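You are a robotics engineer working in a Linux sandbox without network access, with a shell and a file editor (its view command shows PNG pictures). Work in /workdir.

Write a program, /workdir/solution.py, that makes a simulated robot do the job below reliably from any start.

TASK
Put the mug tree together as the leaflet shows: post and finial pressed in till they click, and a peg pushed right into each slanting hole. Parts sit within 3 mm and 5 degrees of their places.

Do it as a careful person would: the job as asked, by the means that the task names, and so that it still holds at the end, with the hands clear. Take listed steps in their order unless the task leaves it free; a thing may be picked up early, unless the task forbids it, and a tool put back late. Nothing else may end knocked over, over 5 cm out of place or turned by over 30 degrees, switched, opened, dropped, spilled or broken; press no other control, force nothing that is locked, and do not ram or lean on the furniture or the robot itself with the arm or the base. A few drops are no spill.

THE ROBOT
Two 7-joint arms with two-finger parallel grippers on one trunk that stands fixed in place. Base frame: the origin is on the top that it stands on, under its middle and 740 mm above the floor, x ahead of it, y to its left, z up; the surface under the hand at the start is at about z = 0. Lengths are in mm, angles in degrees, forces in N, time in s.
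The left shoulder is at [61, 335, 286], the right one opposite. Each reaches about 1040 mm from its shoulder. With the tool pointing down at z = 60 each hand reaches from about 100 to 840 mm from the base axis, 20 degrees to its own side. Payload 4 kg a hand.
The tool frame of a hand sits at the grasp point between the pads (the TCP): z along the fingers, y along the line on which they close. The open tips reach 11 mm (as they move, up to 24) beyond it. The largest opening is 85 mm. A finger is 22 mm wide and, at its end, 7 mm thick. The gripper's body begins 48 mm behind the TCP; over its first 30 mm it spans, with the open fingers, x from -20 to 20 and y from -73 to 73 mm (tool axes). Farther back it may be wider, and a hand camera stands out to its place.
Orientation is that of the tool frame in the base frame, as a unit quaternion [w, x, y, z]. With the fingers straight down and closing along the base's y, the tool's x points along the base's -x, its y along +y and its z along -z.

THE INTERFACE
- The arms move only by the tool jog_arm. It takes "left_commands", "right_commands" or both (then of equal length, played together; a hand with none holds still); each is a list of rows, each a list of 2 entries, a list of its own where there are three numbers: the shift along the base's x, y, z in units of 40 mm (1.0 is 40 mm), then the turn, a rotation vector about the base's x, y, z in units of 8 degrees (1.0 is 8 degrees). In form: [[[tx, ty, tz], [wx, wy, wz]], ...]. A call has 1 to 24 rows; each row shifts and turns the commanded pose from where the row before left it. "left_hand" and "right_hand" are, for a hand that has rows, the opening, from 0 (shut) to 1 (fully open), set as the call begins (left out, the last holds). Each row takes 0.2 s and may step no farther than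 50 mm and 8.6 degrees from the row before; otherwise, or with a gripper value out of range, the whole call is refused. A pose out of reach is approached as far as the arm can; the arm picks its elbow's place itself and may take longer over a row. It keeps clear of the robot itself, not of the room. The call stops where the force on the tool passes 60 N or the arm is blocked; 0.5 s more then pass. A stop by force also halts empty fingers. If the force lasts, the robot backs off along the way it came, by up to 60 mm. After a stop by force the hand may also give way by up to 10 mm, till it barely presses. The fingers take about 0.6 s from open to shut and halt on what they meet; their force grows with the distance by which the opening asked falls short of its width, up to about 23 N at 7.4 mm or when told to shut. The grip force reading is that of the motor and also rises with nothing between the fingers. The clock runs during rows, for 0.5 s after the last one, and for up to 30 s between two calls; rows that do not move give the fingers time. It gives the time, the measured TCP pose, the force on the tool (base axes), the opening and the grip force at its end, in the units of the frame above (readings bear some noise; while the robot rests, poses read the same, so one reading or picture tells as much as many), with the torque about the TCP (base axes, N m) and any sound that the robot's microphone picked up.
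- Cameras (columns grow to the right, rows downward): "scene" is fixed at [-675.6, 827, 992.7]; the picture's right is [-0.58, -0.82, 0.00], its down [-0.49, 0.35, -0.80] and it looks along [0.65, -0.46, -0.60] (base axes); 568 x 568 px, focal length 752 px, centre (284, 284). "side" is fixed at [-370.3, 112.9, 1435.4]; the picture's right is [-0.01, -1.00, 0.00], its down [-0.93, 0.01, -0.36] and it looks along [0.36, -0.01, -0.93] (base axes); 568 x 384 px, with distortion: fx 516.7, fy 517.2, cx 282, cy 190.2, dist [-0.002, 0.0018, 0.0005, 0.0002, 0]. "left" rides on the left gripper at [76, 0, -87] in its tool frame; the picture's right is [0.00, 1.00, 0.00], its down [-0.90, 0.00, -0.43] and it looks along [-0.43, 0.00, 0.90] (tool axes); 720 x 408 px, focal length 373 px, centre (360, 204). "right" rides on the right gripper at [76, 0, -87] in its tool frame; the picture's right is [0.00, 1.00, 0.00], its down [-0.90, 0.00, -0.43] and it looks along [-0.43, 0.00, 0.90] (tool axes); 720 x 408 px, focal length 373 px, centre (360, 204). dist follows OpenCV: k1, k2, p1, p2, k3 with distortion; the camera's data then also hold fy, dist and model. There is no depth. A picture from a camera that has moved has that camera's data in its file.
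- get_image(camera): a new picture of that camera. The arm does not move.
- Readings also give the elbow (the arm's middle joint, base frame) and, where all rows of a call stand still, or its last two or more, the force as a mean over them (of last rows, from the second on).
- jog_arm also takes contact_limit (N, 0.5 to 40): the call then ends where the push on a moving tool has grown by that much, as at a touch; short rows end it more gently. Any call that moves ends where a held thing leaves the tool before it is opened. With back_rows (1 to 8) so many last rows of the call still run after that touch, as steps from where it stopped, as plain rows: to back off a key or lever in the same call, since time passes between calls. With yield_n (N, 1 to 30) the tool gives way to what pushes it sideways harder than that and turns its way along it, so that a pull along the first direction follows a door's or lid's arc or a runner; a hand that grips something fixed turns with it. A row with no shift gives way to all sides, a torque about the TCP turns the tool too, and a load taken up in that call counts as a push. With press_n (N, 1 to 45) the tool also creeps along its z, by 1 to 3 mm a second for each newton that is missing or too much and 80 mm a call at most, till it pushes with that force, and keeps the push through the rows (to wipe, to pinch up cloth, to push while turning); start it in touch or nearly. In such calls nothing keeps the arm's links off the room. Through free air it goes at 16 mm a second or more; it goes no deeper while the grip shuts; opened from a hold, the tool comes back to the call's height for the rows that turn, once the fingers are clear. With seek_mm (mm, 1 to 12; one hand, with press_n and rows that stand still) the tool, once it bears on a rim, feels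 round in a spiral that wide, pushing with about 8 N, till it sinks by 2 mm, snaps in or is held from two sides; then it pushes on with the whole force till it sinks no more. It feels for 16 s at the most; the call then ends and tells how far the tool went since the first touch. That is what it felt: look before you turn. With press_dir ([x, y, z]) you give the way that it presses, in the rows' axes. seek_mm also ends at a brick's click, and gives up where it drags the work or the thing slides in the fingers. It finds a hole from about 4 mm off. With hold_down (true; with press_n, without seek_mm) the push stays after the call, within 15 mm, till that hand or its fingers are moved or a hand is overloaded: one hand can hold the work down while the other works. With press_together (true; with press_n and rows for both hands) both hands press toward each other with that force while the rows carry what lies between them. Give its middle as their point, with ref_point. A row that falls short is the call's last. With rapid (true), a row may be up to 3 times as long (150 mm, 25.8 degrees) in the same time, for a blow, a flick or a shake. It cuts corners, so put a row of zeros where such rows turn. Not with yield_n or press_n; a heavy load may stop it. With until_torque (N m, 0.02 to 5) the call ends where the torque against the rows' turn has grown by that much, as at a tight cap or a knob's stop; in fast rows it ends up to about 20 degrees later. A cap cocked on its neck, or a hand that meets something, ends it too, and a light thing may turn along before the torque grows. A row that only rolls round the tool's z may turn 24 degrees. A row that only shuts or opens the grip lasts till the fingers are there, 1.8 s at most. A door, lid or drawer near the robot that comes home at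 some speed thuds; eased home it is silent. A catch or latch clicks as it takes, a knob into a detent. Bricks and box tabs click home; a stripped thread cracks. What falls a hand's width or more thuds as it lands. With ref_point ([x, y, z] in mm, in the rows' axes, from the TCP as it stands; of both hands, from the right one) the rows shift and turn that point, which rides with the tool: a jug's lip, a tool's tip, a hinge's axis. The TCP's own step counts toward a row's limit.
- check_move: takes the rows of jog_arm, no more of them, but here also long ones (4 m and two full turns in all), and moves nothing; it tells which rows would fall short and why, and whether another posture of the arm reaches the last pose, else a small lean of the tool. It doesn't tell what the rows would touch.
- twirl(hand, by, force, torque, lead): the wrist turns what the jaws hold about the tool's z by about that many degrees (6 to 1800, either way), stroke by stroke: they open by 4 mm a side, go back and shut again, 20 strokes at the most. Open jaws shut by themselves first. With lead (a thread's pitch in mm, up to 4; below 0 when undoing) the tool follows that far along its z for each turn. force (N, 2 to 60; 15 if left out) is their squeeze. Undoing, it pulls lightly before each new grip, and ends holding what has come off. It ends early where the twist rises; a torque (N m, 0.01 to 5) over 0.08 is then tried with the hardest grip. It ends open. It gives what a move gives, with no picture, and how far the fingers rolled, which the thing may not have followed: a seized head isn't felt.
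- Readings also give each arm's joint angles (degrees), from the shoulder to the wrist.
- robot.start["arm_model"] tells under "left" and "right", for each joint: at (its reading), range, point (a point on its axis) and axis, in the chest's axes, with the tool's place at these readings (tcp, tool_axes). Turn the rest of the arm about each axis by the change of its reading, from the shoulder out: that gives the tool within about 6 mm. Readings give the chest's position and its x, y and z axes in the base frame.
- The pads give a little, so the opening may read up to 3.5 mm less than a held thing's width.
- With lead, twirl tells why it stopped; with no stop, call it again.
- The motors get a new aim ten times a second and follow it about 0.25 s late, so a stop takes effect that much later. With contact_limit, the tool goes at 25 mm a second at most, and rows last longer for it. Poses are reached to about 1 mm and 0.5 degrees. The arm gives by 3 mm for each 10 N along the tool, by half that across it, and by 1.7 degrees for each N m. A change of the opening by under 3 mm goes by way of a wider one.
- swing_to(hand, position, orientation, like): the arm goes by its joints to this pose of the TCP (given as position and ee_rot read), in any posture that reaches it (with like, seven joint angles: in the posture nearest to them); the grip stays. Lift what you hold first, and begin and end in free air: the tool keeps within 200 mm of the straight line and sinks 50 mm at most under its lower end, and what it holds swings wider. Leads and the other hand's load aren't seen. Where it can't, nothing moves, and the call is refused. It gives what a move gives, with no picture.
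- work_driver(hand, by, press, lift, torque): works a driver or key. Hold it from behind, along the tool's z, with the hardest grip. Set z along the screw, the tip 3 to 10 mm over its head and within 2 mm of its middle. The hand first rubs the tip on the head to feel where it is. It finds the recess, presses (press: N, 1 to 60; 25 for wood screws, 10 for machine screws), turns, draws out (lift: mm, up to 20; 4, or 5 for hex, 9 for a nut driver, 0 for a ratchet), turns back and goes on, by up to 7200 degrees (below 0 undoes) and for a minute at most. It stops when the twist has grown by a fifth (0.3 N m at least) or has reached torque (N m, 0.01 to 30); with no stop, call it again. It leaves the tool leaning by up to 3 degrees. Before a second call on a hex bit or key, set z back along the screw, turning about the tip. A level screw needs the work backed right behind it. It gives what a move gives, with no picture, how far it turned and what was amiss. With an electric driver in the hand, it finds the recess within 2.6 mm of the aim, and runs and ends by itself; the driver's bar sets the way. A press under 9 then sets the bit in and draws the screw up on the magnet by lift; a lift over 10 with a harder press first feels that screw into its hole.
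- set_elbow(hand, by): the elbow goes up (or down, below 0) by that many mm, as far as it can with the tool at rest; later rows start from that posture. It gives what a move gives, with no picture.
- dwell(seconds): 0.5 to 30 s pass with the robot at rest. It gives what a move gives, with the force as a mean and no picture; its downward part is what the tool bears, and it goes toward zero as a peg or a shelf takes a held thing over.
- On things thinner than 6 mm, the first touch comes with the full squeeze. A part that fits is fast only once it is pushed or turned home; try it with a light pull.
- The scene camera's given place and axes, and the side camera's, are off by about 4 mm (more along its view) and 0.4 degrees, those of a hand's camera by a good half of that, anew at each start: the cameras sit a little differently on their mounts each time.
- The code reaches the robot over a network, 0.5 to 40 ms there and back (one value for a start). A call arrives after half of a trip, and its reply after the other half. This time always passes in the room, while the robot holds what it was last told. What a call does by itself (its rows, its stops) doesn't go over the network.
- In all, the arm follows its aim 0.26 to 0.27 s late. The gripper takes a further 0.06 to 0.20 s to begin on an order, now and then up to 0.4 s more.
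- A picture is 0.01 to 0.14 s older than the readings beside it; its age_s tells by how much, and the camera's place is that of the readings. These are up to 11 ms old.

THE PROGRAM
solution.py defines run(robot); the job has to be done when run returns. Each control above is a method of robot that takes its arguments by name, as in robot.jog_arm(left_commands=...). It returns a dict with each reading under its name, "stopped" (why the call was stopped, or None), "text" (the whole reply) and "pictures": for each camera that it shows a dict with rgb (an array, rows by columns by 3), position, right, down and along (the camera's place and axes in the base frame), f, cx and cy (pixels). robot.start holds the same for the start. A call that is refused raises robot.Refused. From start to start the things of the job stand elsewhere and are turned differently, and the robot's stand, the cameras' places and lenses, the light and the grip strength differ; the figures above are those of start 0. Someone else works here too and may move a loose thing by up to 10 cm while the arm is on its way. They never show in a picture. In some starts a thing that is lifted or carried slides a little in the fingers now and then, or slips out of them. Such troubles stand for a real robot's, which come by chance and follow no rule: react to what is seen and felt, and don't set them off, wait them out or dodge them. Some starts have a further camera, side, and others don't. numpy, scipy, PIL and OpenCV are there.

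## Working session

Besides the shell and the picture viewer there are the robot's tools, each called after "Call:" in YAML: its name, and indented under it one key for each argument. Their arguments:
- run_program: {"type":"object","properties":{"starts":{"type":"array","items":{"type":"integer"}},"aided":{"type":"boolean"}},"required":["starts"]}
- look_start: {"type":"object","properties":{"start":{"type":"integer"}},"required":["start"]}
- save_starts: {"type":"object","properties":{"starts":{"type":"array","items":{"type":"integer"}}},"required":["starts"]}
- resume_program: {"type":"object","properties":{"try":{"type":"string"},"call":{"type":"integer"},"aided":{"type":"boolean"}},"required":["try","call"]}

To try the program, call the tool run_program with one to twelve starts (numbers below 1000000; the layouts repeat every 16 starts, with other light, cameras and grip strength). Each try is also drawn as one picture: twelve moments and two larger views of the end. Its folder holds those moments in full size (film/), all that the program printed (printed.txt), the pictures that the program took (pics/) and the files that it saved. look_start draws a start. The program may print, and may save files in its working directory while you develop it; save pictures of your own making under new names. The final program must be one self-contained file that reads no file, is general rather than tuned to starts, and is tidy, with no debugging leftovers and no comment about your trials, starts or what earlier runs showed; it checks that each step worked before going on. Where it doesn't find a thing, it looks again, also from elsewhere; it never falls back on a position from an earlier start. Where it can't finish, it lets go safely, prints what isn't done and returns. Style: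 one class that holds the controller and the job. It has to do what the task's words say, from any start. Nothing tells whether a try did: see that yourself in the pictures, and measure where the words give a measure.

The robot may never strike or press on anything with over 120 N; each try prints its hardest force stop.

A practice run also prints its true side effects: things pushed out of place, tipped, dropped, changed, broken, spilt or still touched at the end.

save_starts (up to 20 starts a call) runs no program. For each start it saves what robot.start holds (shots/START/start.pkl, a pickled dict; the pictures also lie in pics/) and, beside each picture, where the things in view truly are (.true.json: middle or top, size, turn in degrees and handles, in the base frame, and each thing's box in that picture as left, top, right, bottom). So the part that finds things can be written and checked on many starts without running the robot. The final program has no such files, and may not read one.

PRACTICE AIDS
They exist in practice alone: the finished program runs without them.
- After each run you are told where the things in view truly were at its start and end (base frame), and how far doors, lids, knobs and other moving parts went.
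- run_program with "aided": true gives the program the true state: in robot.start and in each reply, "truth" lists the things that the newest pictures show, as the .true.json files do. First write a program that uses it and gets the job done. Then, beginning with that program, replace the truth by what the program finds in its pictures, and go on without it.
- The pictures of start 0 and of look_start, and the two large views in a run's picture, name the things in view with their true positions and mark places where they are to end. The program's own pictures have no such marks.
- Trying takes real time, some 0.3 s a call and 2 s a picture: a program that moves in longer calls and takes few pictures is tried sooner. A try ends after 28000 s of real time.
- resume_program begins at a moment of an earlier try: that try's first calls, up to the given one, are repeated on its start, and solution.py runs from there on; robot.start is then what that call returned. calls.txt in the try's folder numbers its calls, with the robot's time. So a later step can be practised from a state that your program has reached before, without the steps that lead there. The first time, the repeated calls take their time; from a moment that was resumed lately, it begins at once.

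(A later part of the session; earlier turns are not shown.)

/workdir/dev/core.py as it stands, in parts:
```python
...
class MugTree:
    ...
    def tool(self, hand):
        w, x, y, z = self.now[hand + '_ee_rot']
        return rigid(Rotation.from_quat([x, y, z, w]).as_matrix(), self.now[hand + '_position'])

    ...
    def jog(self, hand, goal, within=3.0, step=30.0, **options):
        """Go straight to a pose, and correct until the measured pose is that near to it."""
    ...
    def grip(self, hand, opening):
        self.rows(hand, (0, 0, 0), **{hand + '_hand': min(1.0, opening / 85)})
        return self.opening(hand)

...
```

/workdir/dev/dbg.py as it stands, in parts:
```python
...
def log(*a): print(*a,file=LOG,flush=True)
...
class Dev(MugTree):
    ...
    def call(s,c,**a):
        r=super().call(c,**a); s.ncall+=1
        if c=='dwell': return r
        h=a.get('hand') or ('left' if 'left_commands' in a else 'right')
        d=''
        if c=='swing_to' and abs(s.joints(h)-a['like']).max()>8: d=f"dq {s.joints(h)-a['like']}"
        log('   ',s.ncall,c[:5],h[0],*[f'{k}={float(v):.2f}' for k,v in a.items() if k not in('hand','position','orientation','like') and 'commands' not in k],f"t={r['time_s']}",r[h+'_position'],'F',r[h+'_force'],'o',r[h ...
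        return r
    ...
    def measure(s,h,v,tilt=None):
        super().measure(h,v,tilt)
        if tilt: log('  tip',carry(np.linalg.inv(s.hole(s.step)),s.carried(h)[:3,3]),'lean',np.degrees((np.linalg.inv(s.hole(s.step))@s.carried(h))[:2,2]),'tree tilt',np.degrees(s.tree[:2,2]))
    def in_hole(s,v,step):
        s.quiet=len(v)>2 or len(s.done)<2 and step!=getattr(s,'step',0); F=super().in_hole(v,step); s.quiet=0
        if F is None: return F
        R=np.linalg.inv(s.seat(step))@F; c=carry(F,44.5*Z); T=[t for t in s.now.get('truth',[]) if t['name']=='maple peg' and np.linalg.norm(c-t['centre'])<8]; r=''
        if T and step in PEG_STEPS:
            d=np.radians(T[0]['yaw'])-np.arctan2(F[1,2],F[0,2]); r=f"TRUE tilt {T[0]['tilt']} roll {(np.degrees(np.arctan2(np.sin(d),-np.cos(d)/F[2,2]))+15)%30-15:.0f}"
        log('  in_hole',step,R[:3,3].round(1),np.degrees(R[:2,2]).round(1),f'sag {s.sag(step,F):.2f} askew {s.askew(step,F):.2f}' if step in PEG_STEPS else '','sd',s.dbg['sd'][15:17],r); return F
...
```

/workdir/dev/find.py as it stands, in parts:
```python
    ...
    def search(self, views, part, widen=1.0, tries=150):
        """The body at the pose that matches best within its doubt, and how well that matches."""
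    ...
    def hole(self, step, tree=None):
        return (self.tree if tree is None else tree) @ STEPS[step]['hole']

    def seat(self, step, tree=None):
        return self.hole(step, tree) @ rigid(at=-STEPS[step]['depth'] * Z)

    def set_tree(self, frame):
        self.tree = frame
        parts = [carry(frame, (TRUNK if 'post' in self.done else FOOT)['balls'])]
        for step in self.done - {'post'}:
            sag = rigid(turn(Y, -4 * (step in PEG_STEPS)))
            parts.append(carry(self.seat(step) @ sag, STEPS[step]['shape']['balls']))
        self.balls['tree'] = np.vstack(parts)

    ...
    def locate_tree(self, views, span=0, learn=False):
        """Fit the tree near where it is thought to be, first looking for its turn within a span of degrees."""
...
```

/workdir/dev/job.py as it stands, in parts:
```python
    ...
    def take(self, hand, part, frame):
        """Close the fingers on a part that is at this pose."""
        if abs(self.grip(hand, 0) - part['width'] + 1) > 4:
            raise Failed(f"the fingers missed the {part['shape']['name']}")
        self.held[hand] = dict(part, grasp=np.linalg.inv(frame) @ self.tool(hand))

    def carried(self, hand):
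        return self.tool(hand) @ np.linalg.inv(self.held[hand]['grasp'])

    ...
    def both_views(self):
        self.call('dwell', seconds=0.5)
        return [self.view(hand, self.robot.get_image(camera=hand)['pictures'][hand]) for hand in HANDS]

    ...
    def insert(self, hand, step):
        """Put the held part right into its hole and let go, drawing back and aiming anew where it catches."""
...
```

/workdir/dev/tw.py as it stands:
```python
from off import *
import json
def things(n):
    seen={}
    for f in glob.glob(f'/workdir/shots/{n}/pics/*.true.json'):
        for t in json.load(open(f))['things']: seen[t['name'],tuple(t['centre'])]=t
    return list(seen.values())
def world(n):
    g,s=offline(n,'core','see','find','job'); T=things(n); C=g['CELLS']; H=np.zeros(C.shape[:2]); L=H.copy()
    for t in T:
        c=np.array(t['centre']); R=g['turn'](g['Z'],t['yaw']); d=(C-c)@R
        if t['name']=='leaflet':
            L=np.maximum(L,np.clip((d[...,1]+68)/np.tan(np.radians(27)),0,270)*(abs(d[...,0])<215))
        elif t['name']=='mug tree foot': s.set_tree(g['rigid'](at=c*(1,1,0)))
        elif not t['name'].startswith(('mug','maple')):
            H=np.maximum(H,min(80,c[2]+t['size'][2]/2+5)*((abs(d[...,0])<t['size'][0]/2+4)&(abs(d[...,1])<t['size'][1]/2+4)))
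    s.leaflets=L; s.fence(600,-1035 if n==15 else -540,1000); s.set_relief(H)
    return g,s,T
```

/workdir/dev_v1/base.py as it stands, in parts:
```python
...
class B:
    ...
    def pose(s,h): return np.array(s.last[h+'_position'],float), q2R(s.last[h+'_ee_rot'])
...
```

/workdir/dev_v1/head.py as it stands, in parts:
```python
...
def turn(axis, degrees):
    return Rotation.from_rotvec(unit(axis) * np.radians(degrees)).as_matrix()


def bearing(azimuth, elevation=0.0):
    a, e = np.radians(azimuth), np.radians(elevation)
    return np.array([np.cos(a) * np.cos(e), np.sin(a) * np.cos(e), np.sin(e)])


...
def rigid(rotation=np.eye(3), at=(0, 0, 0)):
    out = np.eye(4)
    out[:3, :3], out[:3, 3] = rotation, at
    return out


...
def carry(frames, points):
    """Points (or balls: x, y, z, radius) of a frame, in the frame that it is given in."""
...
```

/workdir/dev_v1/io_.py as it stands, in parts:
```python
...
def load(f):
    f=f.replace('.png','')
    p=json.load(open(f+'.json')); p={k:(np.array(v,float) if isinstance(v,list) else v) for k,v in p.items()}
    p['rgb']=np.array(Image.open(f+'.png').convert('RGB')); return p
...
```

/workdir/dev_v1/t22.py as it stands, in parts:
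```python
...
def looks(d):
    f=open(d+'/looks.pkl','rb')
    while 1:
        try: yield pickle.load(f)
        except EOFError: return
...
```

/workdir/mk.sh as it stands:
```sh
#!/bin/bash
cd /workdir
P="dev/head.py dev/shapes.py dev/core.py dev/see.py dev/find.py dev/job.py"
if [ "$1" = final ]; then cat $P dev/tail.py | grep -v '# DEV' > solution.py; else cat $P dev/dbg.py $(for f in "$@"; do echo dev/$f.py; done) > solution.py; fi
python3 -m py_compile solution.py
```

Call:
resume_program:
  try: "026_start0"
  call: 201
  aided: true

```text
start 0: the program ran to its end; ended at 445 s after 31 calls; force stops 0; side effects: mt peg4 is still touched; picture: runs/027_start0/film.png
truly, at the start (base frame, mm): mug tree foot middle [175.0, 17.0, 11.0], turned 95.0 degrees; maple peg middle [3.0, 221.0, 45.0], turned -81.0 degrees; maple peg middle [11.0, 167.0, 45.0], turned -81.0 degrees; maple peg middle [57.0, 229.0, 45.0], turned -81.0 degrees; maple peg middle [65.0, 176.0, 45.0], turned -81.0 degrees; maple peg middle [111.0, 238.0, 45.0], turned -81.0 degrees; maple peg middle [120.0, 184.0, 45.0], turned -81.0 degrees; mug tree post middle [232.0, -262.0, 120.0], turned 161.0 degrees; maple finial middle [0.0, -144.0, 24.0], turned -46.0 degrees; leaflet middle [447.0, 570.0, 133.0], turned -90.0 degrees; leaflet middle [427.0, -17.0, 133.0], turned -83.0 degrees; yellow pen blank middle [255.0, 420.0, 40.0], turned -90.0 degrees; end bushing middle [207.0, 420.0, 27.0], turned -90.0 degrees; purple pen blank middle [255.0, 720.0, 44.0], turned -90.0 degrees; right peg board middle [183.0, 420.0, 20.0], turned -90.0 degrees; black spacer middle [159.0, 420.0, 25.0], turned -90.0 degrees
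truly, at the end (base frame, mm): mug tree foot middle [177.0, 17.0, 11.0], turned 110.0 degrees; maple peg middle [3.0, 221.0, 45.0], turned -81.0 degrees; maple peg middle [11.0, 167.0, 45.0], turned -81.0 degrees; maple peg middle [57.0, 229.0, 45.0], turned -81.0 degrees; maple peg middle [65.0, 176.0, 45.0], turned -81.0 degrees; maple peg middle [211.0, -10.0, 111.0], turned 79.0 degrees; maple peg middle [142.0, 43.0, 111.0], turned -100.0 degrees; mug tree post middle [177.0, 17.0, 126.0], turned 144.0 degrees; maple finial middle [0.0, -144.0, 24.0], turned -46.0 degrees; post board middle [128.0, -130.0, 9.0], turned -90.0 degrees; leaflet middle [427.0, -17.0, 133.0], turned -83.0 degrees; dowel board middle [62.0, 202.0, 9.0], turned -81.0 degrees; knurled mandrel nut middle [198.0, 345.0, 8.0], turned -90.0 degrees; yellow pen blank middle [255.0, 420.0, 40.0], turned -90.0 degrees; end bushing middle [207.0, 420.0, 27.0], turned -90.0 degrees; black spacer middle [159.0, 420.0, 25.0], turned -90.0 degrees
```

```bash
cd /workdir; grep '^d ' runs/027_start0/log.txt
```

```text
d start t=337 yaw 144 59/ -7 56/ -0   --     --     --     --   [232.3, -24.1, 129.9] [1.6, -1.9, 1.4]
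d held t=345 yaw 144 59/-11 56/ -0   --     --     --     --   [232.2, -24.1, 129.8] [1.9, -0.8, 1.2]
d held t=354 yaw 144 60/-14 56/ -0   --     --     --     --   [232.2, -24.1, 129.7] [0.9, -1.5, 1.0]
d held t=362 yaw 144 60/-14 56/ -0   --     --     --     --   [232.2, -24.1, 129.7] [0.9, 0.3, 0.6]
d held t=371 yaw 144 60/-14 56/ -0   --     --     --     --   [232.1, -24.1, 129.6] [0.9, -1.0, 1.1]
d back t=372 yaw 144 60/-14 56/ -0   --     --     --     --   [234.0, -25.2, 131.6] [-0.4, 0.0, -0.3]
d side t=372 yaw 144 60/-14 56/ -0   --     --     --     --   [234.4, -25.5, 130.6] [-0.7, 0.7, -0.5]
d touch t=381 yaw 144 60/-14 56/ +1   --     --     --     --   [234.4, -25.6, 130.5] [0.7, -0.8, 0.3]
d touch t=389 yaw 144 60/-14 56/ +1   --     --     --     --   [234.5, -25.6, 130.5] [-0.6, -0.2, 0.9]
d touch t=398 yaw 144 60/-14 56/ +1   --     --     --     --   [234.5, -25.6, 130.4] [-0.8, 0.7, -0.3]
d touch t=406 yaw 144 60/-14 56/ +1   --     --     --     --   [234.5, -25.6, 130.4] [0.4, -0.8, -0.2]
d out t=409 yaw 144 60/-14   --     --     --     --     --   [239.2, -29.5, 135.5] [-0.4, 0.4, 0.0]
d in t=410 yaw 144 60/-14 56/ -0   --     --     --     --   [234.1, -25.5, 131.0] [1.0, -0.5, -0.9]
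d out t=412 yaw 144 60/-14   --     --     --     --     --   [239.2, -29.9, 135.3] [0.3, 0.8, -0.8]
d in t=413 yaw 144 60/-14 56/ -0   --     --     --     --   [233.5, -25.1, 131.3] [-0.5, 0.5, -0.2]
d out t=415 yaw 144 60/-14   --     --     --     --     --   [239.4, -29.7, 135.2] [0.5, -0.4, 0.0]
d in t=416 yaw 144 60/-14 56/ -0   --     --     --     --   [233.9, -25.3, 130.5] [1.0, -0.6, -0.3]
d home t=417 yaw 144 60/-14 56/ -0   --     --     --     --   [232.1, -24.0, 129.6] [1.6, -0.5, 1.4]
d open t=418 yaw 144 60/-14 59/ -7   --     --     --     --   [232.1, -24.0, 129.5] [0.2, -0.8, -1.0]
d free t=421 yaw 144 60/-14 59/ -8   --     --     --     --   [232.1, -24.0, 129.6] [0.8, 0.4, 1.0]
d shut t=422 yaw 144 60/-14 59/ -9   --     --     --     --   [232.1, -24.0, 129.6] [-0.6, -0.1, -0.2]
d held t=426 yaw 144 60/-14 59/ -9   --     --     --     --   [232.1, -24.0, 129.5] [0.1, 0.4, -0.1]
d open t=428 yaw 144 60/-14 60/-13   --     --     --     --   [232.1, -24.0, 129.5] [-1.0, -0.9, 0.5]
d free t=431 yaw 144 60/-14 60/-13   --     --     --     --   [232.1, -24.0, 129.5] [-0.4, 0.0, -0.9]
d shut t=432 yaw 144 60/-14 60/-13   --     --     --     --   [232.1, -24.0, 129.5] [-1.4, 0.5, 0.2]
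d held t=436 yaw 144 60/-14 60/-13   --     --     --     --   [232.1, -24.0, 129.5] [-0.2, -0.6, 0.9]
d open t=437 yaw 144 60/-14 60/-13   --     --     --     --   [232.1, -23.9, 129.5] [0.1, 0.6, 0.3]
d free t=440 yaw 144 60/-14 60/-13   --     --     --     --   [232.1, -24.0, 129.5] [-0.1, 0.1, 0.6]
d shut t=441 yaw 144 60/-14 60/-13   --     --     --     --   [232.0, -24.0, 129.5] [-0.9, 0.2, 0.9]
d held t=444 yaw 144 60/-14 60/-13   --     --     --     --   [232.1, -24.0, 129.5] [-0.2, -0.4, 0.1]
```

```bash
cd /workdir && awk '$1>=138 && $1<=150' runs/026_start0/log.txt | grep '^    ' | cut -c1-200; grep -n "  fit" runs/026_start0/log.txt | sed -n 8,32p | cut -c1-220; ls runs/026_start0 | head -50
```

```text
    138 jog_a r t=251.2 [106.1, 68.1, 143.1] F [-0.4, -0.2, -0.4] o 14.7 q [93, 43, 1, 83, 12, 83, -110]  
    139 jog_a r t=253.0 [111.3, 64.4, 138.5] F [0.4, -0.1, 0.0] o 14.7 q [92, 43, 1, 84, 12, 82, -109]  
    143 jog_a r t=257.2 [120.5, 57.3, 130.4] F [0.2, -0.2, -0.2] o 14.7 q [92, 43, 1, 86, 12, 80, -109]  
    147 jog_a r right_hand=0.42 t=260.1 [120.5, 57.4, 130.4] F [-0.1, -0.6, -0.1] o 36.3 q [92, 43, 1, 86, 12, 80, -109]  
100:  fit6 [89, 93] tree [175.3  18.    0.1] el 89.9 az 51.6 yaw -1.5 share 0.81/412 d [ 0.22  0.86  0.11 -0.05  0.03  2.78] err [-0.6  1.1  0.1] 0 129.0
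101:  fit7 [89, 93] tree [175.4  18.1   0.1] el 90.0 az 49.6 yaw -50.9 share 0.84/485 d [-0.05  0.09  0.07 -0.04 -0.01  0.19] err [-0.6  1.2  0.1] 0 129.0
110:  fit8 [98] tree [175.   17.7   0.1] el 89.9 az 175.8 yaw -48.4 share 0.97/150 d [ 0.1  -0.5   0.1   0.05 -0.05  2.49] err [-1.1  0.7  0.1] 0 129.0
128:  fit9 [108, 113] tree [175.7  18.8   0.1] el 90.0 az 22.2 yaw -31.2 share 0.86/407 d [ 0.31  1.06  0.08 -0.03  0.02  2.3 ] err [-0.3  0.8  0.1] 0 144.0
129:  fit10 [108, 113] tree [175.8  18.8   0.1] el 90.0 az 85.1 yaw 144.0 share 0.88/480 d [-0.17 -0.04  0.06  0.02  0.01  1.2 ] err [-0.2  0.8  0.1] 0 144.0
130:  fit11 [108, 113] peg [175.1  19.8  85.3] el 31.4 az 143.5 yaw -36.0 share 0.09/76 d [ 0.14 -0.    0.25 -0.39  2.39 -0.  ] err [  24.5 -141.6   63.5] 0 -81.0
135:  fit12 [118] peg [118.7 185.7   0. ] el 89.7 az -26.0 yaw -20.8 share 0.69/119 d [-0.36  0.77 -0.08 -0.01 -0.06 -0.01] err [-1.   1.6 -0.5] 0 -81.0
142:  fit13 [126] peg [119.9 184.9  70.5] el 89.7 az 12.6 yaw -21.0 share 0.77/123 d [-0.23 -0.58 -2.42 -1.22 -0.99  0.73] err [ 0.2 -0.1  1. ] 1 -81.0
149:  fit14 [130, 133] peg [140.8  43.9 114.2] el 34.6 az 143.8 yaw 10.2 share 0.82/202 d [-1.02 -0.47 -1.19 -0.28 -0.76  0.12] err [ 0.3  0.5 -0.5] 55 -82.0
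150:  fit14 [130, 133] tree [175.7  18.6   0.1] el 90.0 az -95.2 yaw 144.1 share 0.86/412 d [ 0.03  0.21  0.09 -0.01 -0.01  0.02] err [-0.3  0.6  0.1] 0 144.0
153:  fit15 [136, 137] peg [156.9  32.2 100.6] el 35.3 az 144.1 yaw 8.0 share 0.80/194 d [-0.55  0.04 -0.21  0.25 -0.29 -0.14] err [ 0.5  0.5 -0.7] 55 -82.0
154:  fit15 [136, 137] tree [175.6  18.7   0.1] el 90.0 az -64.2 yaw 144.0 share 0.80/431 d [ 0.16 -0.03  0.07 -0.02 -0.03 -0.08] err [-0.4  0.6  0.1] 0 144.0
159:  fit16 [141, 142] peg [162.3  28.   95.2] el 35.0 az 143.8 yaw 9.1 share 0.80/176 d [ 0.33 -0.04 -0.88  0.26 -0.73 -0.14] err [-0.1  0.5 -0.3] 55 -82.0
160:  fit16 [141, 142] tree [175.5  18.7   0.1] el 89.9 az -70.0 yaw 143.8 share 0.80/434 d [ 0.09  0.04  0.08 -0.08 -0.11 -0.22] err [-0.4  0.5  0.1] 0 144.0
163:  fit17 [145, 146] peg [172.   21.2  87.2] el 35.0 az 143.6 yaw 10.2 share 0.70/140 d [-0.66 -0.22 -0.21  0.08 -0.7  -0.05] err [ 0.6  0.9 -0.2] 55 -82.0
164:  fit17 [145, 146] tree [175.8  19.    0.1] el 89.8 az -105.7 yaw 143.7 share 0.81/447 d [-0.13 -0.43  0.14 -0.22 -0.08 -0.09] err [-0.3  0.5  0.1] 0 144.0
168:  fit18 [149, 150] peg [171.4  21.8  88.1] el 31.5 az 145.2 yaw -36.4 share 0.84/181 d [ 0.07 -0.24 -1.1  -0.9  -0.24  0.  ] err [0.2 1.5 0.4] 59 -91.0
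171:  fit19 [153, 154] peg [171.4  22.2  88.1] el 32.1 az 145.4 yaw 27.8 share 0.66/141 d [-1.08  0.47  1.14  0.85  1.95 -0.73] err [0.4 1.6 0.8] 58 -93.0
172:  fit19 [153, 154] tree [176.   19.3   0.1] el 89.9 az -97.3 yaw 143.9 share 0.79/448 d [ 0.07 -0.32  0.13 -0.12 -0.07  0.23] err [-0.1  1.   0.1] 0 144.0
176:  fit20 [157, 158] peg [173.6  20.5  87.4] el 33.9 az 144.3 yaw 10.1 share 0.66/133 d [-0.74  0.48  0.66  0.78 -0.3  -0.63] err [-0.3  1.1  0.2] 56 -105.0
177:  fit20 [157, 158] tree [177.6  17.5   0.1] el 90.0 az -17.7 yaw 143.8 share 0.87/392 d [-2.36  0.48  0.13  0.01 -0.04 -0.12] err [-0.3  1.5  0.1] 0 144.0
181:  fit21 [161, 162] peg [173.6  20.7  88.1] el 31.8 az 144.7 yaw -36.4 share 0.80/158 d [ 0.04 -0.31 -1.69 -0.02 -1.47  0.  ] err [-0.3  1.5  0.6] 58 -106.0
199:  fit22 [172] peg [110.8 239.5   0.1] el 89.6 az -45.7 yaw -50.8 share 0.74/117 d [-0.15  1.03  0.14 -0.12 -0.03  0.01] err [ 0.   1.3 -0.4] 0 -81.0
206:  fit23 [180] peg [111.9 237.6  70.8] el 88.7 az 132.3 yaw -50.4 share 0.69/121 d [-0.8  -0.86 -1.48 -1.77  0.78  1.02] err [-0.7  1.3  0.3] 0 -81.0
214:  fit24 [185, 188] peg [212.9  -7.4 113.7] el 36.5 az -35.1 yaw 100.1 share 0.90/206 d [ 0.37  0.56 -0.9  -0.14 -0.22  0.05] err [ 0.1 -0.   0.2] 54 73.0
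calls.txt
ck1016.gz
ck1101.gz
ck1127.gz
ck1192.gz
ck1248.gz
ck1311.gz
ck1470.gz
ck1564.gz
ck1590.gz
ck168.gz
ck210.gz
ck269.gz
ck348.gz
ck394.gz
ck42.gz
ck452.gz
ck489.gz
ck518.gz
ck582.gz
ck658.gz
ck688.gz
ck714.gz
ck744.gz
ck830.gz
ck856.gz
ck919.gz
ck94.gz
ck952.gz
film
film.png
fit002.jpg
fit003.jpg
fit004.jpg
fit005.jpg
fit006.jpg
fit007.jpg
fit008.jpg
fit009.jpg
fit010.jpg
fit011.jpg
fit012.jpg
fit013.jpg
fit014.jpg
fit015.jpg
fit016.jpg
fit017.jpg
fit018.jpg
fit019.jpg
fit020.jpg
```

```bash
cd /workdir && cat > dev/bed.py <<'EOF'
def bed(robot,run_dir,ck,n):
    import gzip
    s=Dev.__new__(Dev); s.robot,s.now=robot,robot.start
    s.__dict__.update(pickle.load(gzip.open(f'{run_dir}/ck{ck}.gz','rb'))); s.relief=s.relief.astype(np.float32)
    for p in s.loose.values(): p['shape']=globals()[p['shape'].upper()]
    f=open(run_dir+'/looks.pkl','rb')
    while (L:=pickle.load(f))['n']<n: pass
    s.__dict__.update(L['state']); s.held={h:dict(shape=globals()[a.upper()],grasp=g,width=16,opening=36) for h,(a,g) in L['held'].items()}
    s.set_tree(s.tree); s.ncall=n
    return s
def true_frame(s,F):
    c=carry(F,44.5*Z); t=min([t for t in s.now['truth'] if t['name']=='maple peg'],key=lambda t:np.linalg.norm(c-t['centre']))
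    h=bearing(t['yaw']); return pose(F[:3,3],F[:3,2],h-Z*(h@F[:3,2])/F[2,2]),t['tilt']
def state(s,step,F):
    F,tilt=true_frame(s,F); seat=s.seat(step); R=np.linalg.inv(seat)@F
    Rr=np.linalg.inv(pose(seat[:3,3],F[:3,2],seat[:3,0]))@F
    roll=np.degrees(np.arctan2(Rr[1,0],Rr[0,0]))
    return f"t={s.now['time_s']:.0f} tip {R[:3,3].round(1)} sag {-np.degrees(R[0,2]):.2f} lat {np.degrees(R[1,2]):+.2f} roll {(roll+15)%30-15:+.1f} ({roll:.0f}) tilt {tilt} tree {[t['yaw'] for t in s.now['truth'] if t['name']=='mug tree post']}"
def rest(s,step,sag,lat,roll,out=0.3):
    return s.seat(step)@rigid(at=6*Z)@rigid(turn(Y,-sag)@turn(X,-lat)@turn(Z,roll))@rigid(at=(out-6)*Z)
EOF
cat > dev/e10.py <<'EOF'
def run(robot):
    s=bed(robot,'/workdir/runs/026_start0',94,146); h='right'; step=s.step='lower peg 1'; part=s.held[h]
    def fix(): s.set_tree(pose(s.tree[:3,3]*(1,1,0),Z,bearing([t['yaw'] for t in s.now['truth'] if t['name']=='mug tree post'][0])))
    def held():
        s.measure(h,s.both_views(),0.3); fix()
        F=true_frame(s,s.carried(h))[0]; s.held[h]['grasp']=np.linalg.inv(F)@s.tool(h); return F
    F=held(); R=np.linalg.inv(s.hole(step))@F; r0=30*round(np.degrees(np.arctan2(R[1,0],R[0,0]))/30)
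    log('d tool in hole',(np.linalg.inv(s.hole(step))@s.tool(h))[:3,:3].round(2).tolist())
    try:
      for sag,lat,d in [(3,0,0),(3,0,0),(3.5,0,0),(3.5,0,0),(2.3,0,0),(3,2,0),(3,-2,0),(3,2,2),(3,2,-2),(3,-2,2),(3,-2,-2),(3,0,4),(3,0,-4),(3,4,0),(3,-4,0),(4.7,0,15)]:
        log('d ----',sag,lat,d)
        R=np.linalg.inv(s.hole(step))@s.carried(h); r0=30*round((np.degrees(np.arctan2(R[1,0],R[0,0]))-d)/30)
        s.jog(h,rest(s,step,sag,lat,r0+d)@s.held[h]['grasp'],0.6,2)
        F=held(); log('d held',state(s,step,F))
        s.grip(h,26); del s.held[h]
        for k in range(2):
            if k: s.call('dwell',seconds=5)
            V=s.both_views(); s.locate_tree(V); fix(); F=s.in_hole(V,step); log('d free',state(s,step,F))
        F=true_frame(s,F)[0]
        s.take(h,part,F); F=held(); log('d took',state(s,step,F))
    except Exception: log('d',traceback.format_exc())
EOF
./mk.sh bed e10
```

```text
(no output)
```

Call:
resume_program:
  try: "026_start0"
  call: 146
  aided: true

```text
start 0: the program ran to its end; ended at 519 s after 271 calls; force stops 0; side effects: mt peg5 is still touched; picture: runs/028_start0/film.png
truly, at the start (base frame, mm): mug tree foot middle [175.0, 17.0, 11.0], turned 95.0 degrees; maple peg middle [3.0, 221.0, 45.0], turned -81.0 degrees; maple peg middle [11.0, 167.0, 45.0], turned -81.0 degrees; maple peg middle [57.0, 229.0, 45.0], turned -81.0 degrees; maple peg middle [65.0, 176.0, 45.0], turned -81.0 degrees; maple peg middle [111.0, 238.0, 45.0], turned -81.0 degrees; maple peg middle [120.0, 184.0, 45.0], turned -81.0 degrees; mug tree post middle [232.0, -262.0, 120.0], turned 161.0 degrees; maple finial middle [0.0, -144.0, 24.0], turned -46.0 degrees; leaflet middle [447.0, 570.0, 133.0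], turned -90.0 degrees; leaflet middle [427.0, -17.0, 133.0], turned -83.0 degrees; yellow pen blank middle [255.0, 420.0, 40.0], turned -90.0 degrees; end bushing middle [207.0, 420.0, 27.0], turned -90.0 degrees; purple pen blank middle [255.0, 720.0, 44.0], turned -90.0 degrees; right peg board middle [183.0, 420.0, 20.0], turned -90.0 degrees; black spacer middle [159.0, 420.0, 25.0], turned -90.0 degrees
truly, at the end (base frame, mm): mug tree foot middle [179.0, 15.0, 11.0], turned 110.0 degrees; maple peg middle [3.0, 221.0, 45.0], turned -81.0 degrees; maple peg middle [11.0, 167.0, 45.0], turned -81.0 degrees; maple peg middle [57.0, 229.0, 45.0], turned -81.0 degrees; maple peg middle [65.0, 176.0, 45.0], turned -81.0 degrees; maple peg middle [111.0, 238.0, 45.0], turned -81.0 degrees; maple peg middle [145.0, 41.0, 111.0], turned -99.0 degrees; mug tree post middle [179.0, 15.0, 126.0], turned 143.0 degrees; maple finial middle [0.0, -144.0, 24.0], turned -46.0 degrees; dowel board middle [61.0, 202.0, 9.0], turned -81.0 degrees; post board middle [128.0, -130.0, 9.0], turned -90.0 degrees; knurled mandrel nut middle [198.0, 345.0, 8.0], turned -90.0 degrees; yellow pen blank middle [255.0, 420.0, 40.0], turned -90.0 degrees; leaflet middle [427.0, -17.0, 133.0], turned -83.0 degrees; end bushing middle [207.0, 420.0, 27.0], turned -90.0 degrees; black spacer middle [159.0, 420.0, 25.0], turned -90.0 degrees
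```

```bash
cd /workdir; grep -A12 '^d Trace' runs/028_start0/log.txt; grep '^d ' runs/028_start0/log.txt
```

```text
d tool in hole [[0.75, 0.49, -0.44], [0.43, -0.87, -0.24], [-0.5, -0.01, -0.87]]
d ---- 3 0 0
d held t=264 tip [ 0.2 -0.5  1. ] sag 2.70 lat +0.33 roll -0.6 (-31) tilt 58 tree [144.0]
d free t=267 tip [ 0.4 -0.4  1. ] sag 3.37 lat -0.31 roll -1.2 (-31) tilt 59 tree [144.0]
d free t=274 tip [0.6 0.  0.9] sag 3.36 lat -0.36 roll -1.2 (-31) tilt 59 tree [144.0]
d took t=276 tip [ 0.3 -0.2  0.4] sag 3.37 lat -0.28 roll -1.2 (-31) tilt 59 tree [144.0]
d ---- 3 0 0
d held t=280 tip [0.3 0.1 0.8] sag 2.95 lat -0.13 roll +0.3 (-30) tilt 58 tree [144.0]
d free t=283 tip [ 0.5 -0.3  0.3] sag 3.20 lat +0.15 roll +0.6 (-29) tilt 58 tree [144.0]
d free t=290 tip [ 0.3 -0.3  0.3] sag 3.15 lat +0.13 roll +0.5 (-29) tilt 58 tree [144.0]
d took t=293 tip [ 0.3 -0.   0. ] sag 2.95 lat -0.05 roll +0.3 (-30) tilt 58 tree [144.0]
d ---- 3.5 0 0
d held t=295 tip [0.4 0.3 0.8] sag 3.58 lat -0.15 roll -0.1 (-30) tilt 59 tree [144.0]
d free t=298 tip [ 0.  -0.4  0.3] sag 3.00 lat +0.63 roll -0.3 (-30) tilt 58 tree [144.0]
d free t=305 tip [ 0.2 -0.2  0.4] sag 3.09 lat +0.59 roll -0.2 (-30) tilt 58 tree [144.0]
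d took t=308 tip [ 0.3  0.1 -0.1] sag 3.02 lat +0.23 roll -0.4 (-30) tilt 58 tree [144.0]
d ---- 3.5 0 0
d held t=310 tip [ 0.2  0.1 -0.1] sag 3.16 lat +0.08 roll -0.3 (-30) tilt 59 tree [144.0]
d free t=313 tip [0.1 0.  0.6] sag 3.08 lat +0.52 roll +0.6 (-29) tilt 58 tree [144.0]
d free t=320 tip [ 0.1 -0.   0.4] sag 3.11 lat +0.56 roll +0.7 (-29) tilt 58 tree [144.0]
d took t=323 tip [ 0.2  0.2 -0.1] sag 2.87 lat +0.11 roll +0.3 (-30) tilt 58 tree [144.0]
d ---- 2.3 0 0
d held t=326 tip [0.2 0.4 1.3] sag 2.28 lat -0.24 roll -0.2 (-30) tilt 57 tree [144.0]
d free t=328 tip [ 0.2 -0.   0.5] sag 3.19 lat -0.61 roll -3.3 (-33) tilt 59 tree [144.0]
d free t=335 tip [ 0.3 -0.1  0.5] sag 3.26 lat -0.67 roll -3.3 (-33) tilt 59 tree [144.0]
d took t=338 tip [0.3 0.2 0.2] sag 3.32 lat -0.73 roll -3.3 (-33) tilt 59 tree [144.0]
d ---- 3 2 0
d held t=341 tip [ 0.2 -0.3  1.2] sag 2.95 lat +2.20 roll -0.6 (-31) tilt 58 tree [144.0]
d free t=344 tip [ 0.6 -0.3  1. ] sag 3.36 lat +2.35 roll -0.3 (-30) tilt 59 tree [144.0]
d free t=351 tip [ 0.4 -0.4  1. ] sag 3.32 lat +2.33 roll -0.3 (-30) tilt 59 tree [144.0]
d took t=354 tip [ 0.3 -0.3  1.2] sag 3.18 lat +2.13 roll -0.5 (-30) tilt 58 tree [144.0]
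d ---- 3 -2 0
d held t=357 tip [0.4 0.3 0.6] sag 3.20 lat -1.98 roll -0.2 (-30) tilt 58 tree [144.0]
d free t=360 tip [ 0.3 -0.3  0.3] sag 3.15 lat -1.77 roll -0.1 (-30) tilt 58 tree [144.0]
d free t=367 tip [ 0.4 -0.   0.4] sag 3.18 lat -1.81 roll -0.1 (-30) tilt 58 tree [144.0]
d took t=370 tip [0.4 0.5 0.9] sag 3.26 lat -2.17 roll -0.2 (-30) tilt 58 tree [144.0]
d ---- 3 2 2
d held t=373 tip [ 0.2 -0.3  0.2] sag 2.69 lat +1.97 roll +1.6 (-28) tilt 58 tree [144.0]
d free t=375 tip [ 0.4 -0.7  0.6] sag 3.20 lat +2.05 roll +2.0 (-28) tilt 58 tree [144.0]
d free t=382 tip [ 0.2 -0.3  0.6] sag 3.14 lat +2.08 roll +2.0 (-28) tilt 58 tree [144.0]
d took t=385 tip [ 0.3 -0.5  0.7] sag 3.17 lat +2.30 roll +2.0 (-28) tilt 58 tree [144.0]
d ---- 3 2 -2
d held t=388 tip [ 0.2 -0.4  0.5] sag 3.00 lat +2.10 roll -1.5 (-31) tilt 58 tree [144.0]
d free t=390 tip [ 0.  -0.5  0.5] sag 2.99 lat +1.95 roll -1.5 (-32) tilt 58 tree [144.0]
d free t=398 tip [ 0.4 -0.4  0.5] sag 3.15 lat +1.85 roll -1.5 (-31) tilt 58 tree [144.0]
d took t=400 tip [ 0.2 -0.5  0.1] sag 3.12 lat +1.90 roll -2.3 (-32) tilt 58 tree [144.0]
d ---- 3 -2 2
d held t=404 tip [0.3 0.5 0.7] sag 2.59 lat -2.20 roll +2.0 (-28) tilt 58 tree [144.0]
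d free t=406 tip [ 0.3 -0.2  0.4] sag 3.15 lat -1.81 roll +0.7 (-29) tilt 58 tree [144.0]
d free t=413 tip [ 0.3 -0.5  0.4] sag 3.05 lat -1.72 roll +0.7 (-29) tilt 58 tree [144.0]
d took t=416 tip [0.3 0.3 0.7] sag 2.82 lat -2.24 roll +0.4 (-30) tilt 58 tree [144.0]
d ---- 3 -2 -2
d held t=420 tip [0.3 0.3 0.4] sag 3.22 lat -2.46 roll -2.2 (-32) tilt 58 tree [144.0]
d free t=423 tip [ 0.1 -0.4  0.5] sag 3.09 lat -2.08 roll -2.1 (-32) tilt 58 tree [144.0]
d free t=430 tip [-0.1 -0.6  0.5] sag 3.08 lat -2.09 roll -2.1 (-32) tilt 58 tree [144.0]
d took t=433 tip [0.3 0.2 0.1] sag 3.15 lat -2.19 roll -2.1 (-32) tilt 58 tree [144.0]
d ---- 3 0 4
d held t=437 tip [ 0.3 -0.3 -0.1] sag 2.43 lat +0.21 roll +3.4 (-27) tilt 58 tree [144.0]
d free t=440 tip [0.4 0.  0.8] sag 3.24 lat -0.19 roll +1.3 (-29) tilt 58 tree [144.0]
d free t=447 tip [ 0.2 -0.2  0.7] sag 3.25 lat -0.18 roll +1.4 (-29) tilt 58 tree [144.0]
d took t=449 tip [ 0.4 -0.2  0.2] sag 3.08 lat -0.39 roll +1.2 (-29) tilt 58 tree [144.0]
d ---- 3 0 -4
d held t=453 tip [ 0.2 -0.   0.7] sag 2.92 lat +0.31 roll -4.1 (-34) tilt 58 tree [144.0]
d free t=456 tip [ 0.3 -0.3  0.4] sag 3.25 lat -0.08 roll -5.0 (-35) tilt 59 tree [144.0]
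d free t=463 tip [ 0.1 -0.4  0.4] sag 3.21 lat -0.06 roll -5.0 (-35) tilt 59 tree [144.0]
d took t=466 tip [0.3 0.2 0.5] sag 3.22 lat -0.15 roll -5.0 (-35) tilt 58 tree [144.0]
d ---- 3 4 0
d held t=470 tip [ 0.4 -0.4  0.8] sag 3.46 lat +2.24 roll -0.2 (-30) tilt 59 tree [143.0]
d free t=473 tip [ 0.4 -0.5  0.8] sag 3.16 lat +2.29 roll -0.4 (-30) tilt 58 tree [143.0]
d free t=480 tip [ 0.4 -0.3  0.8] sag 3.13 lat +2.32 roll -0.4 (-30) tilt 58 tree [143.0]
d took t=483 tip [ 0.3 -0.5  0.8] sag 3.28 lat +2.33 roll -0.3 (-30) tilt 59 tree [143.0]
d ---- 3 -4 0
d held t=487 tip [0.3 0.2 0.4] sag 3.35 lat -2.79 roll -0.4 (-30) tilt 59 tree [144.0]
d free t=490 tip [ 0.2 -0.6  0.5] sag 3.17 lat -1.64 roll -1.9 (-32) tilt 58 tree [144.0]
d free t=497 tip [0.5 0.  0.8] sag 3.21 lat -1.82 roll -1.9 (-32) tilt 58 tree [144.0]
d took t=500 tip [0.3 0.1 0.3] sag 2.32 lat -2.08 roll -3.7 (-34) tilt 58 tree [144.0]
d ---- 4.7 0 15
d held t=507 tip [0.4 0.5 0.9] sag 4.89 lat -0.95 roll -14.0 (-44) tilt 60 tree [143.0]
d free t=509 tip [ 0.3 -0.2  0.2] sag 4.41 lat -0.82 roll -14.4 (-44) tilt 60 tree [143.0]
d free t=516 tip [ 0.4 -0.2  0.2] sag 4.43 lat -0.91 roll -14.4 (-44) tilt 60 tree [143.0]
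d took t=519 tip [ 0.5 -0.1  0.3] sag 4.66 lat -0.60 roll -14.0 (-44) tilt 60 tree [143.0]
```

```bash
cd /workdir && cat > dev/t26.py <<'EOF'
import re,sys,numpy as np
def b(a,e=0): a,e=np.radians([a,e]); return np.array([np.cos(a)*np.cos(e),np.sin(a)*np.cos(e),np.sin(e)])
Z=np.array([0,0,1.]); last=None
for l in open(sys.argv[1]+'/log.txt'):
    m=re.search(r'fit\d+ .* peg .* el (\S+) az (\S+) yaw (\S+) share.* (\d+) (\S+)$',l)
    if m: last=m
    if l.startswith(('> slide','> let_settle')) and last:
        el,az,yw,ti,ty=map(float,last.groups()); a=b(az,el); up=Z-a*a[2]; up/=np.linalg.norm(up); y=np.cross(a,up)
        r=[]
        for w in (ty,yw):
            h=b(w); x=h-Z*(h@a)/a[2]; r.append(np.degrees(np.arctan2(x@y,x@up)))
        print(l.strip()[:45],f'true {r[0]:.1f} -> {(r[0]+15)%30-15:+.1f}; believed {(r[1]+15)%30-15:+.1f}')
EOF
python3 dev/t26.py runs/026_start0 | head -24; python3 - <<'EOF'
import sys; sys.path.insert(0,'/workdir/dev')
from tw import things
for n in range(16):
    T=things(n); print(n,[(t['yaw'],t['tilt']) for t in T if t['name']=='maple peg'],[(t['name'],t['yaw']) for t in T if t['name'] in('dowel board',)])
EOF
```

```text
> slide right lower peg 1 call 138 t=251.2 true -31.0 -> -1.0; believed -0.9
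> let_settle right lower peg 1 call 146 t=258 true -30.4 -> -0.4; believed +1.2
> slide right lower peg 1 call 154 t=263.9 true -40.8 -> -10.8; believed -14.5
> let_settle right lower peg 1 call 158 t=269 true -55.9 -> +4.1; believed -0.2
> slide right lower peg 2 call 193 t=327.1 true -59.8 -> +0.2; believed -0.4
> let_settle right lower peg 2 call 201 t=334 true -61.0 -> -1.0; believed -0.2
> slide left middle peg 1 call 239 t=390.2 true -61.2 -> -1.2; believed +0.2
> let_settle left middle peg 1 call 247 t=397 true -61.3 -> -1.3; believed -0.4
> slide left middle peg 1 call 255 t=402.7 true -59.8 -> +0.2; believed +14.9
> let_settle left middle peg 1 call 259 t=408 true -75.4 -> +14.6; believed -0.5
> slide right middle peg 2 call 295 t=458.8 true -0.3 -> -0.3; believed -0.2
> let_settle right middle peg 2 call 303 t=46 true -0.3 -> -0.3; believed -0.7
> slide right middle peg 2 call 311 t=471.1 true -16.7 -> +13.3; believed +14.5
> let_settle right middle peg 2 call 315 t=47 true -30.0 -> +0.0; believed -0.9
> slide right middle peg 2 call 323 t=481.4 true -48.0 -> +12.0; believed +5.6
> let_settle right middle peg 2 call 327 t=48 true -53.8 -> +6.2; believed +0.1
> slide right middle peg 2 call 335 t=491.2 true -63.9 -> -3.9; believed -14.9
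> let_settle right middle peg 2 call 339 t=49 true -77.3 -> +12.7; believed +0.3
> slide right upper peg 1 call 376 t=555.9 true -91.2 -> -1.2; believed +0.4
> let_settle right upper peg 1 call 384 t=563 true -91.9 -> -1.9; believed +0.1
> slide right lower peg 2 call 475 t=788.2 true -43.6 -> -13.6; believed -14.1
> let_settle right lower peg 2 call 479 t=793 true -61.0 -> -1.0; believed -0.3
> slide left middle peg 1 call 504 t=831.2 true -75.4 -> +14.6; believed +14.0
> let_settle left middle peg 1 call 508 t=836 true -90.7 -> -0.7; believed -0.5
0 [(-81.0, 0), (-81.0, 0), (-81.0, 0), (-81.0, 0), (-81.0, 0), (-81.0, 0)] []
1 [(-80.0, 0), (-80.0, 0), (-80.0, 0), (-80.0, 0), (-80.0, 0), (-80.0, 0)] []
2 [(-98.0, 0), (-98.0, 0), (-98.0, 0), (-98.0, 0), (-98.0, 0), (-98.0, 0)] [('dowel board', -98.0)]
3 [(-84.0, 0), (-84.0, 0), (-84.0, 0), (-84.0, 0), (-84.0, 0), (-84.0, 0)] []
4 [(-101.0, 0), (-101.0, 0), (-101.0, 0), (-101.0, 0), (-101.0, 0), (-101.0, 0)] []
5 [(-81.0, 0), (-81.0, 0), (-81.0, 0), (-81.0, 0), (-81.0, 0), (-81.0, 0)] []
6 [(-90.0, 0), (-90.0, 0), (-90.0, 0), (-90.0, 0), (-90.0, 0), (-90.0, 0)] []
7 [(-107.0, 0), (-107.0, 0), (-107.0, 0), (-107.0, 0), (-107.0, 0), (-107.0, 0)] []
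8 [(-79.0, 0), (-79.0, 0), (-79.0, 0), (-79.0, 0), (-79.0, 0), (-79.0, 0)] [('dowel board', -79.0)]
9 [(-86.0, 0), (-92.0, 0), (-83.0, 0), (-94.0, 0), (-102.0, 0), (-89.0, 0)] []
10 [(-88.0, 0), (-88.0, 0), (-88.0, 0), (-88.0, 0), (-88.0, 0), (-88.0, 0)] []
11 [(-83.0, 0), (-83.0, 0), (-83.0, 0), (-83.0, 0), (-83.0, 0), (-83.0, 0)] []
12 [(-82.0, 0), (-82.0, 0), (-82.0, 0), (-82.0, 0), (-82.0, 0), (-82.0, 0)] [('dowel board', -82.0)]
13 [(-111.0, 0), (-111.0, 0), (-111.0, 0), (-111.0, 0), (-111.0, 0), (-111.0, 0)] [('dowel board', -111.0)]
14 [(-94.0, 0), (-94.0, 0), (-94.0, 0), (-94.0, 0), (-94.0, 0), (-94.0, 0)] [('dowel board', -94.0)]
15 [(-78.0, 0), (-78.0, 0), (-78.0, 0), (-78.0, 0), (-78.0, 0), (-78.0, 0)] []Exception ignored on flushing sys.stdout:
BrokenPipeError: [Errno 32] Broken pipe
```

```bash
cd /workdir && python3 - <<'EOF'
import sys; sys.path.insert(0,'/workdir/dev')
from tw import things
for n in (9,3,5):
    print(n,[(t['name'][-6:],t['centre'],t['yaw'],t['tilt']) for t in things(n) if t['name'].startswith(('mug','maple','dowel','post'))])
EOF
ls runs | grep 009; ls runs/009_start9/pics 2>/dev/null| head -30; ls shots/9/pics; cat dev/mont.py
```

```text
9 [('e foot', [128.0, 35.0, 11.0], -91.0, 0), ('le peg', [12.0, 218.0, 45.0], -86.0, 0), ('le peg', [14.0, 164.0, 45.0], -92.0, 0), ('le peg', [67.0, 220.0, 45.0], -83.0, 0), ('le peg', [69.0, 166.0, 45.0], -94.0, 0), ('le peg', [122.0, 222.0, 45.0], -102.0, 0), ('le peg', [124.0, 168.0, 45.0], -89.0, 0), ('e post', [274.0, 66.0, 21.0], 2.0, 91), ('finial', [-1.0, -151.0, 24.0], 111.0, 0), (' board', [151.0, -132.0, 9.0], -82.0, 0)]
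3 [('e foot', [202.0, 56.0, 11.0], 14.0, 0), ('le peg', [179.0, 243.0, 45.0], -84.0, 0), ('le peg', [184.0, 189.0, 45.0], -84.0, 0), ('le peg', [234.0, 249.0, 45.0], -84.0, 0), ('le peg', [239.0, 195.0, 45.0], -84.0, 0), ('le peg', [288.0, 254.0, 45.0], -84.0, 0), ('le peg', [294.0, 201.0, 45.0], -84.0, 0), ('e post', [350.0, 48.0, 20.0], 175.0, 91), ('finial', [124.0, -179.0, 32.0], -68.0, 0), (' board', [165.0, -163.0, 9.0], -68.0, 0)]
5 [('e foot', [245.0, 37.0, 11.0], 96.0, 0), ('le peg', [-3.0, 163.0, 45.0], -81.0, 0), ('le peg', [5.0, 109.0, 45.0], -81.0, 0), ('le peg', [51.0, 171.0, 45.0], -81.0, 0), ('le peg', [60.0, 118.0, 45.0], -81.0, 0), ('le peg', [106.0, 179.0, 45.0], -81.0, 0), ('le peg', [114.0, 126.0, 45.0], -81.0, 0), ('e post', [159.0, 18.0, 20.0], 0.0, 91), ('finial', [194.0, -158.0, 32.0], -80.0, 0), (' board', [238.0, -149.0, 9.0], -80.0, 0)]
009_start17
009_start18
009_start19
009_start21
009_start22
009_start25
009_start30
009_start47
000_left.json
000_left.png
000_left.true.json
000_right.json
000_right.png
000_right.true.json
000_scene.json
000_scene.png
000_scene.true.json
000_side.json
000_side.png
000_side.true.json
import sys
from PIL import Image, ImageDraw
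def mont(files,out,cols=2,scale=1.0,crop=None,rot=0):
    ims=[]
    for f in files:
        im=Image.open(f).convert('RGB') if isinstance(f,str) else Image.fromarray(f)
        if crop: im=im.crop(crop)
        if rot: im=im.rotate(rot,expand=True)
        if scale!=1: im=im.resize((int(im.width*scale),int(im.height*scale)),Image.LANCZOS)
        if isinstance(f,str): ImageDraw.Draw(im).text((3,3),f.split('/')[-1],fill=(255,255,0))
        ims.append(im)
    w=max(i.width for i in ims);h=max(i.height for i in ims)
    M=Image.new('RGB',(w*cols,h*((len(ims)+cols-1)//cols)))
    for k,i in enumerate(ims): M.paste(i,(w*(k%cols),h*(k//cols)))
    M.save(out)
if __name__=='__main__':
    import argparse
    a=argparse.ArgumentParser(); a.add_argument('f',nargs='+'); a.add_argument('-o',default='v/m.png'); a.add_argument('-c',type=int,default=2); a.add_argument('-s',type=float,default=1); a.add_argument('--crop'); a.add_argument('-r',type=int,default=0)
    a=a.parse_args(); mont(a.f,a.o,a.c,a.s,tuple(map(int,a.crop.split(','))) if a.crop else None,a.r)
```

```bash
cd /workdir && grep -v '^    ' runs/026_start0/log.txt | grep -B3 -A4 "sag 4.44 askew 4.44" | cut -c1-200; grep -v '^    ' runs/026_start0/log.txt | grep -B2  "sag 4.62 askew 5.21" | cut -c1-200
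```

```text
  tip [ -0.39  -0.08 -16.99] lean [-1.09 -0.35] tree tilt [0.05 0.08]
> let_settle left middle peg 1 call 247 t=397.3
  fit35 [250, 251] peg [174.4  15.3 142.2] el 30.6 az -156.3 yaw 23.6 share 0.88/166 d [ 0.55  0.04  0.01 -0.9  -1.36 -0.  ] err [-0.6 -0.1 -0.2] 58 -50.0
  in_hole middle peg 1 [0.5 0.  0.6] [-4.4 -0.1] sag 4.44 askew 4.44 sd [0.15 0.4 ] TRUE tilt 58 roll 0
  fit36 [254, 255] peg [174.7  15.5 142.8] el 29.9 az -156.2 yaw 51.9 share 0.69/130 d [ 1.05 -0.1  -0.55 -0.11 -2.5   0.17] err [-0.6 -0.1 -0. ] 58 -50.0
  fit36 [254, 255] tree [179.   17.3   0.1] el 90.0 az 104.8 yaw 143.5 share 0.79/282 d [-0.03 -0.14  0.06  0.03  0.04 -0.08] err [-0.   0.4  0.1] 0 144.0
  tip [  1.09  -0.1  -16.68] lean [-5.07 -0.26] tree tilt [-0.01  0.05]
> slide left middle peg 1 call 255 t=402.7
> let_settle left middle peg 2 call 1266 t=2038.6
  fit189 [1269, 1270] peg [188.   18.9 142. ] el 30.4 az 42.8 yaw -134.2 share 0.85/175 d [ 0.57 -0.19  0.93 -1.2  -0.59 -0.  ] err [-0.8 -0.  -0.4] 58 37.0
  in_hole middle peg 2 [ 0.9 -0.1 -0.3] [-4.6  2.4] sag 4.62 askew 5.21 sd [0.13 0.39] TRUE tilt 58 roll 3
```

```bash
cd /workdir && python3 dev/mont.py runs/026_start0/fit035.jpg runs/026_start0/fit189.jpg runs/026_start0/fit018.jpg -c 1 -o v/m.png
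```

```text
(no output)
```

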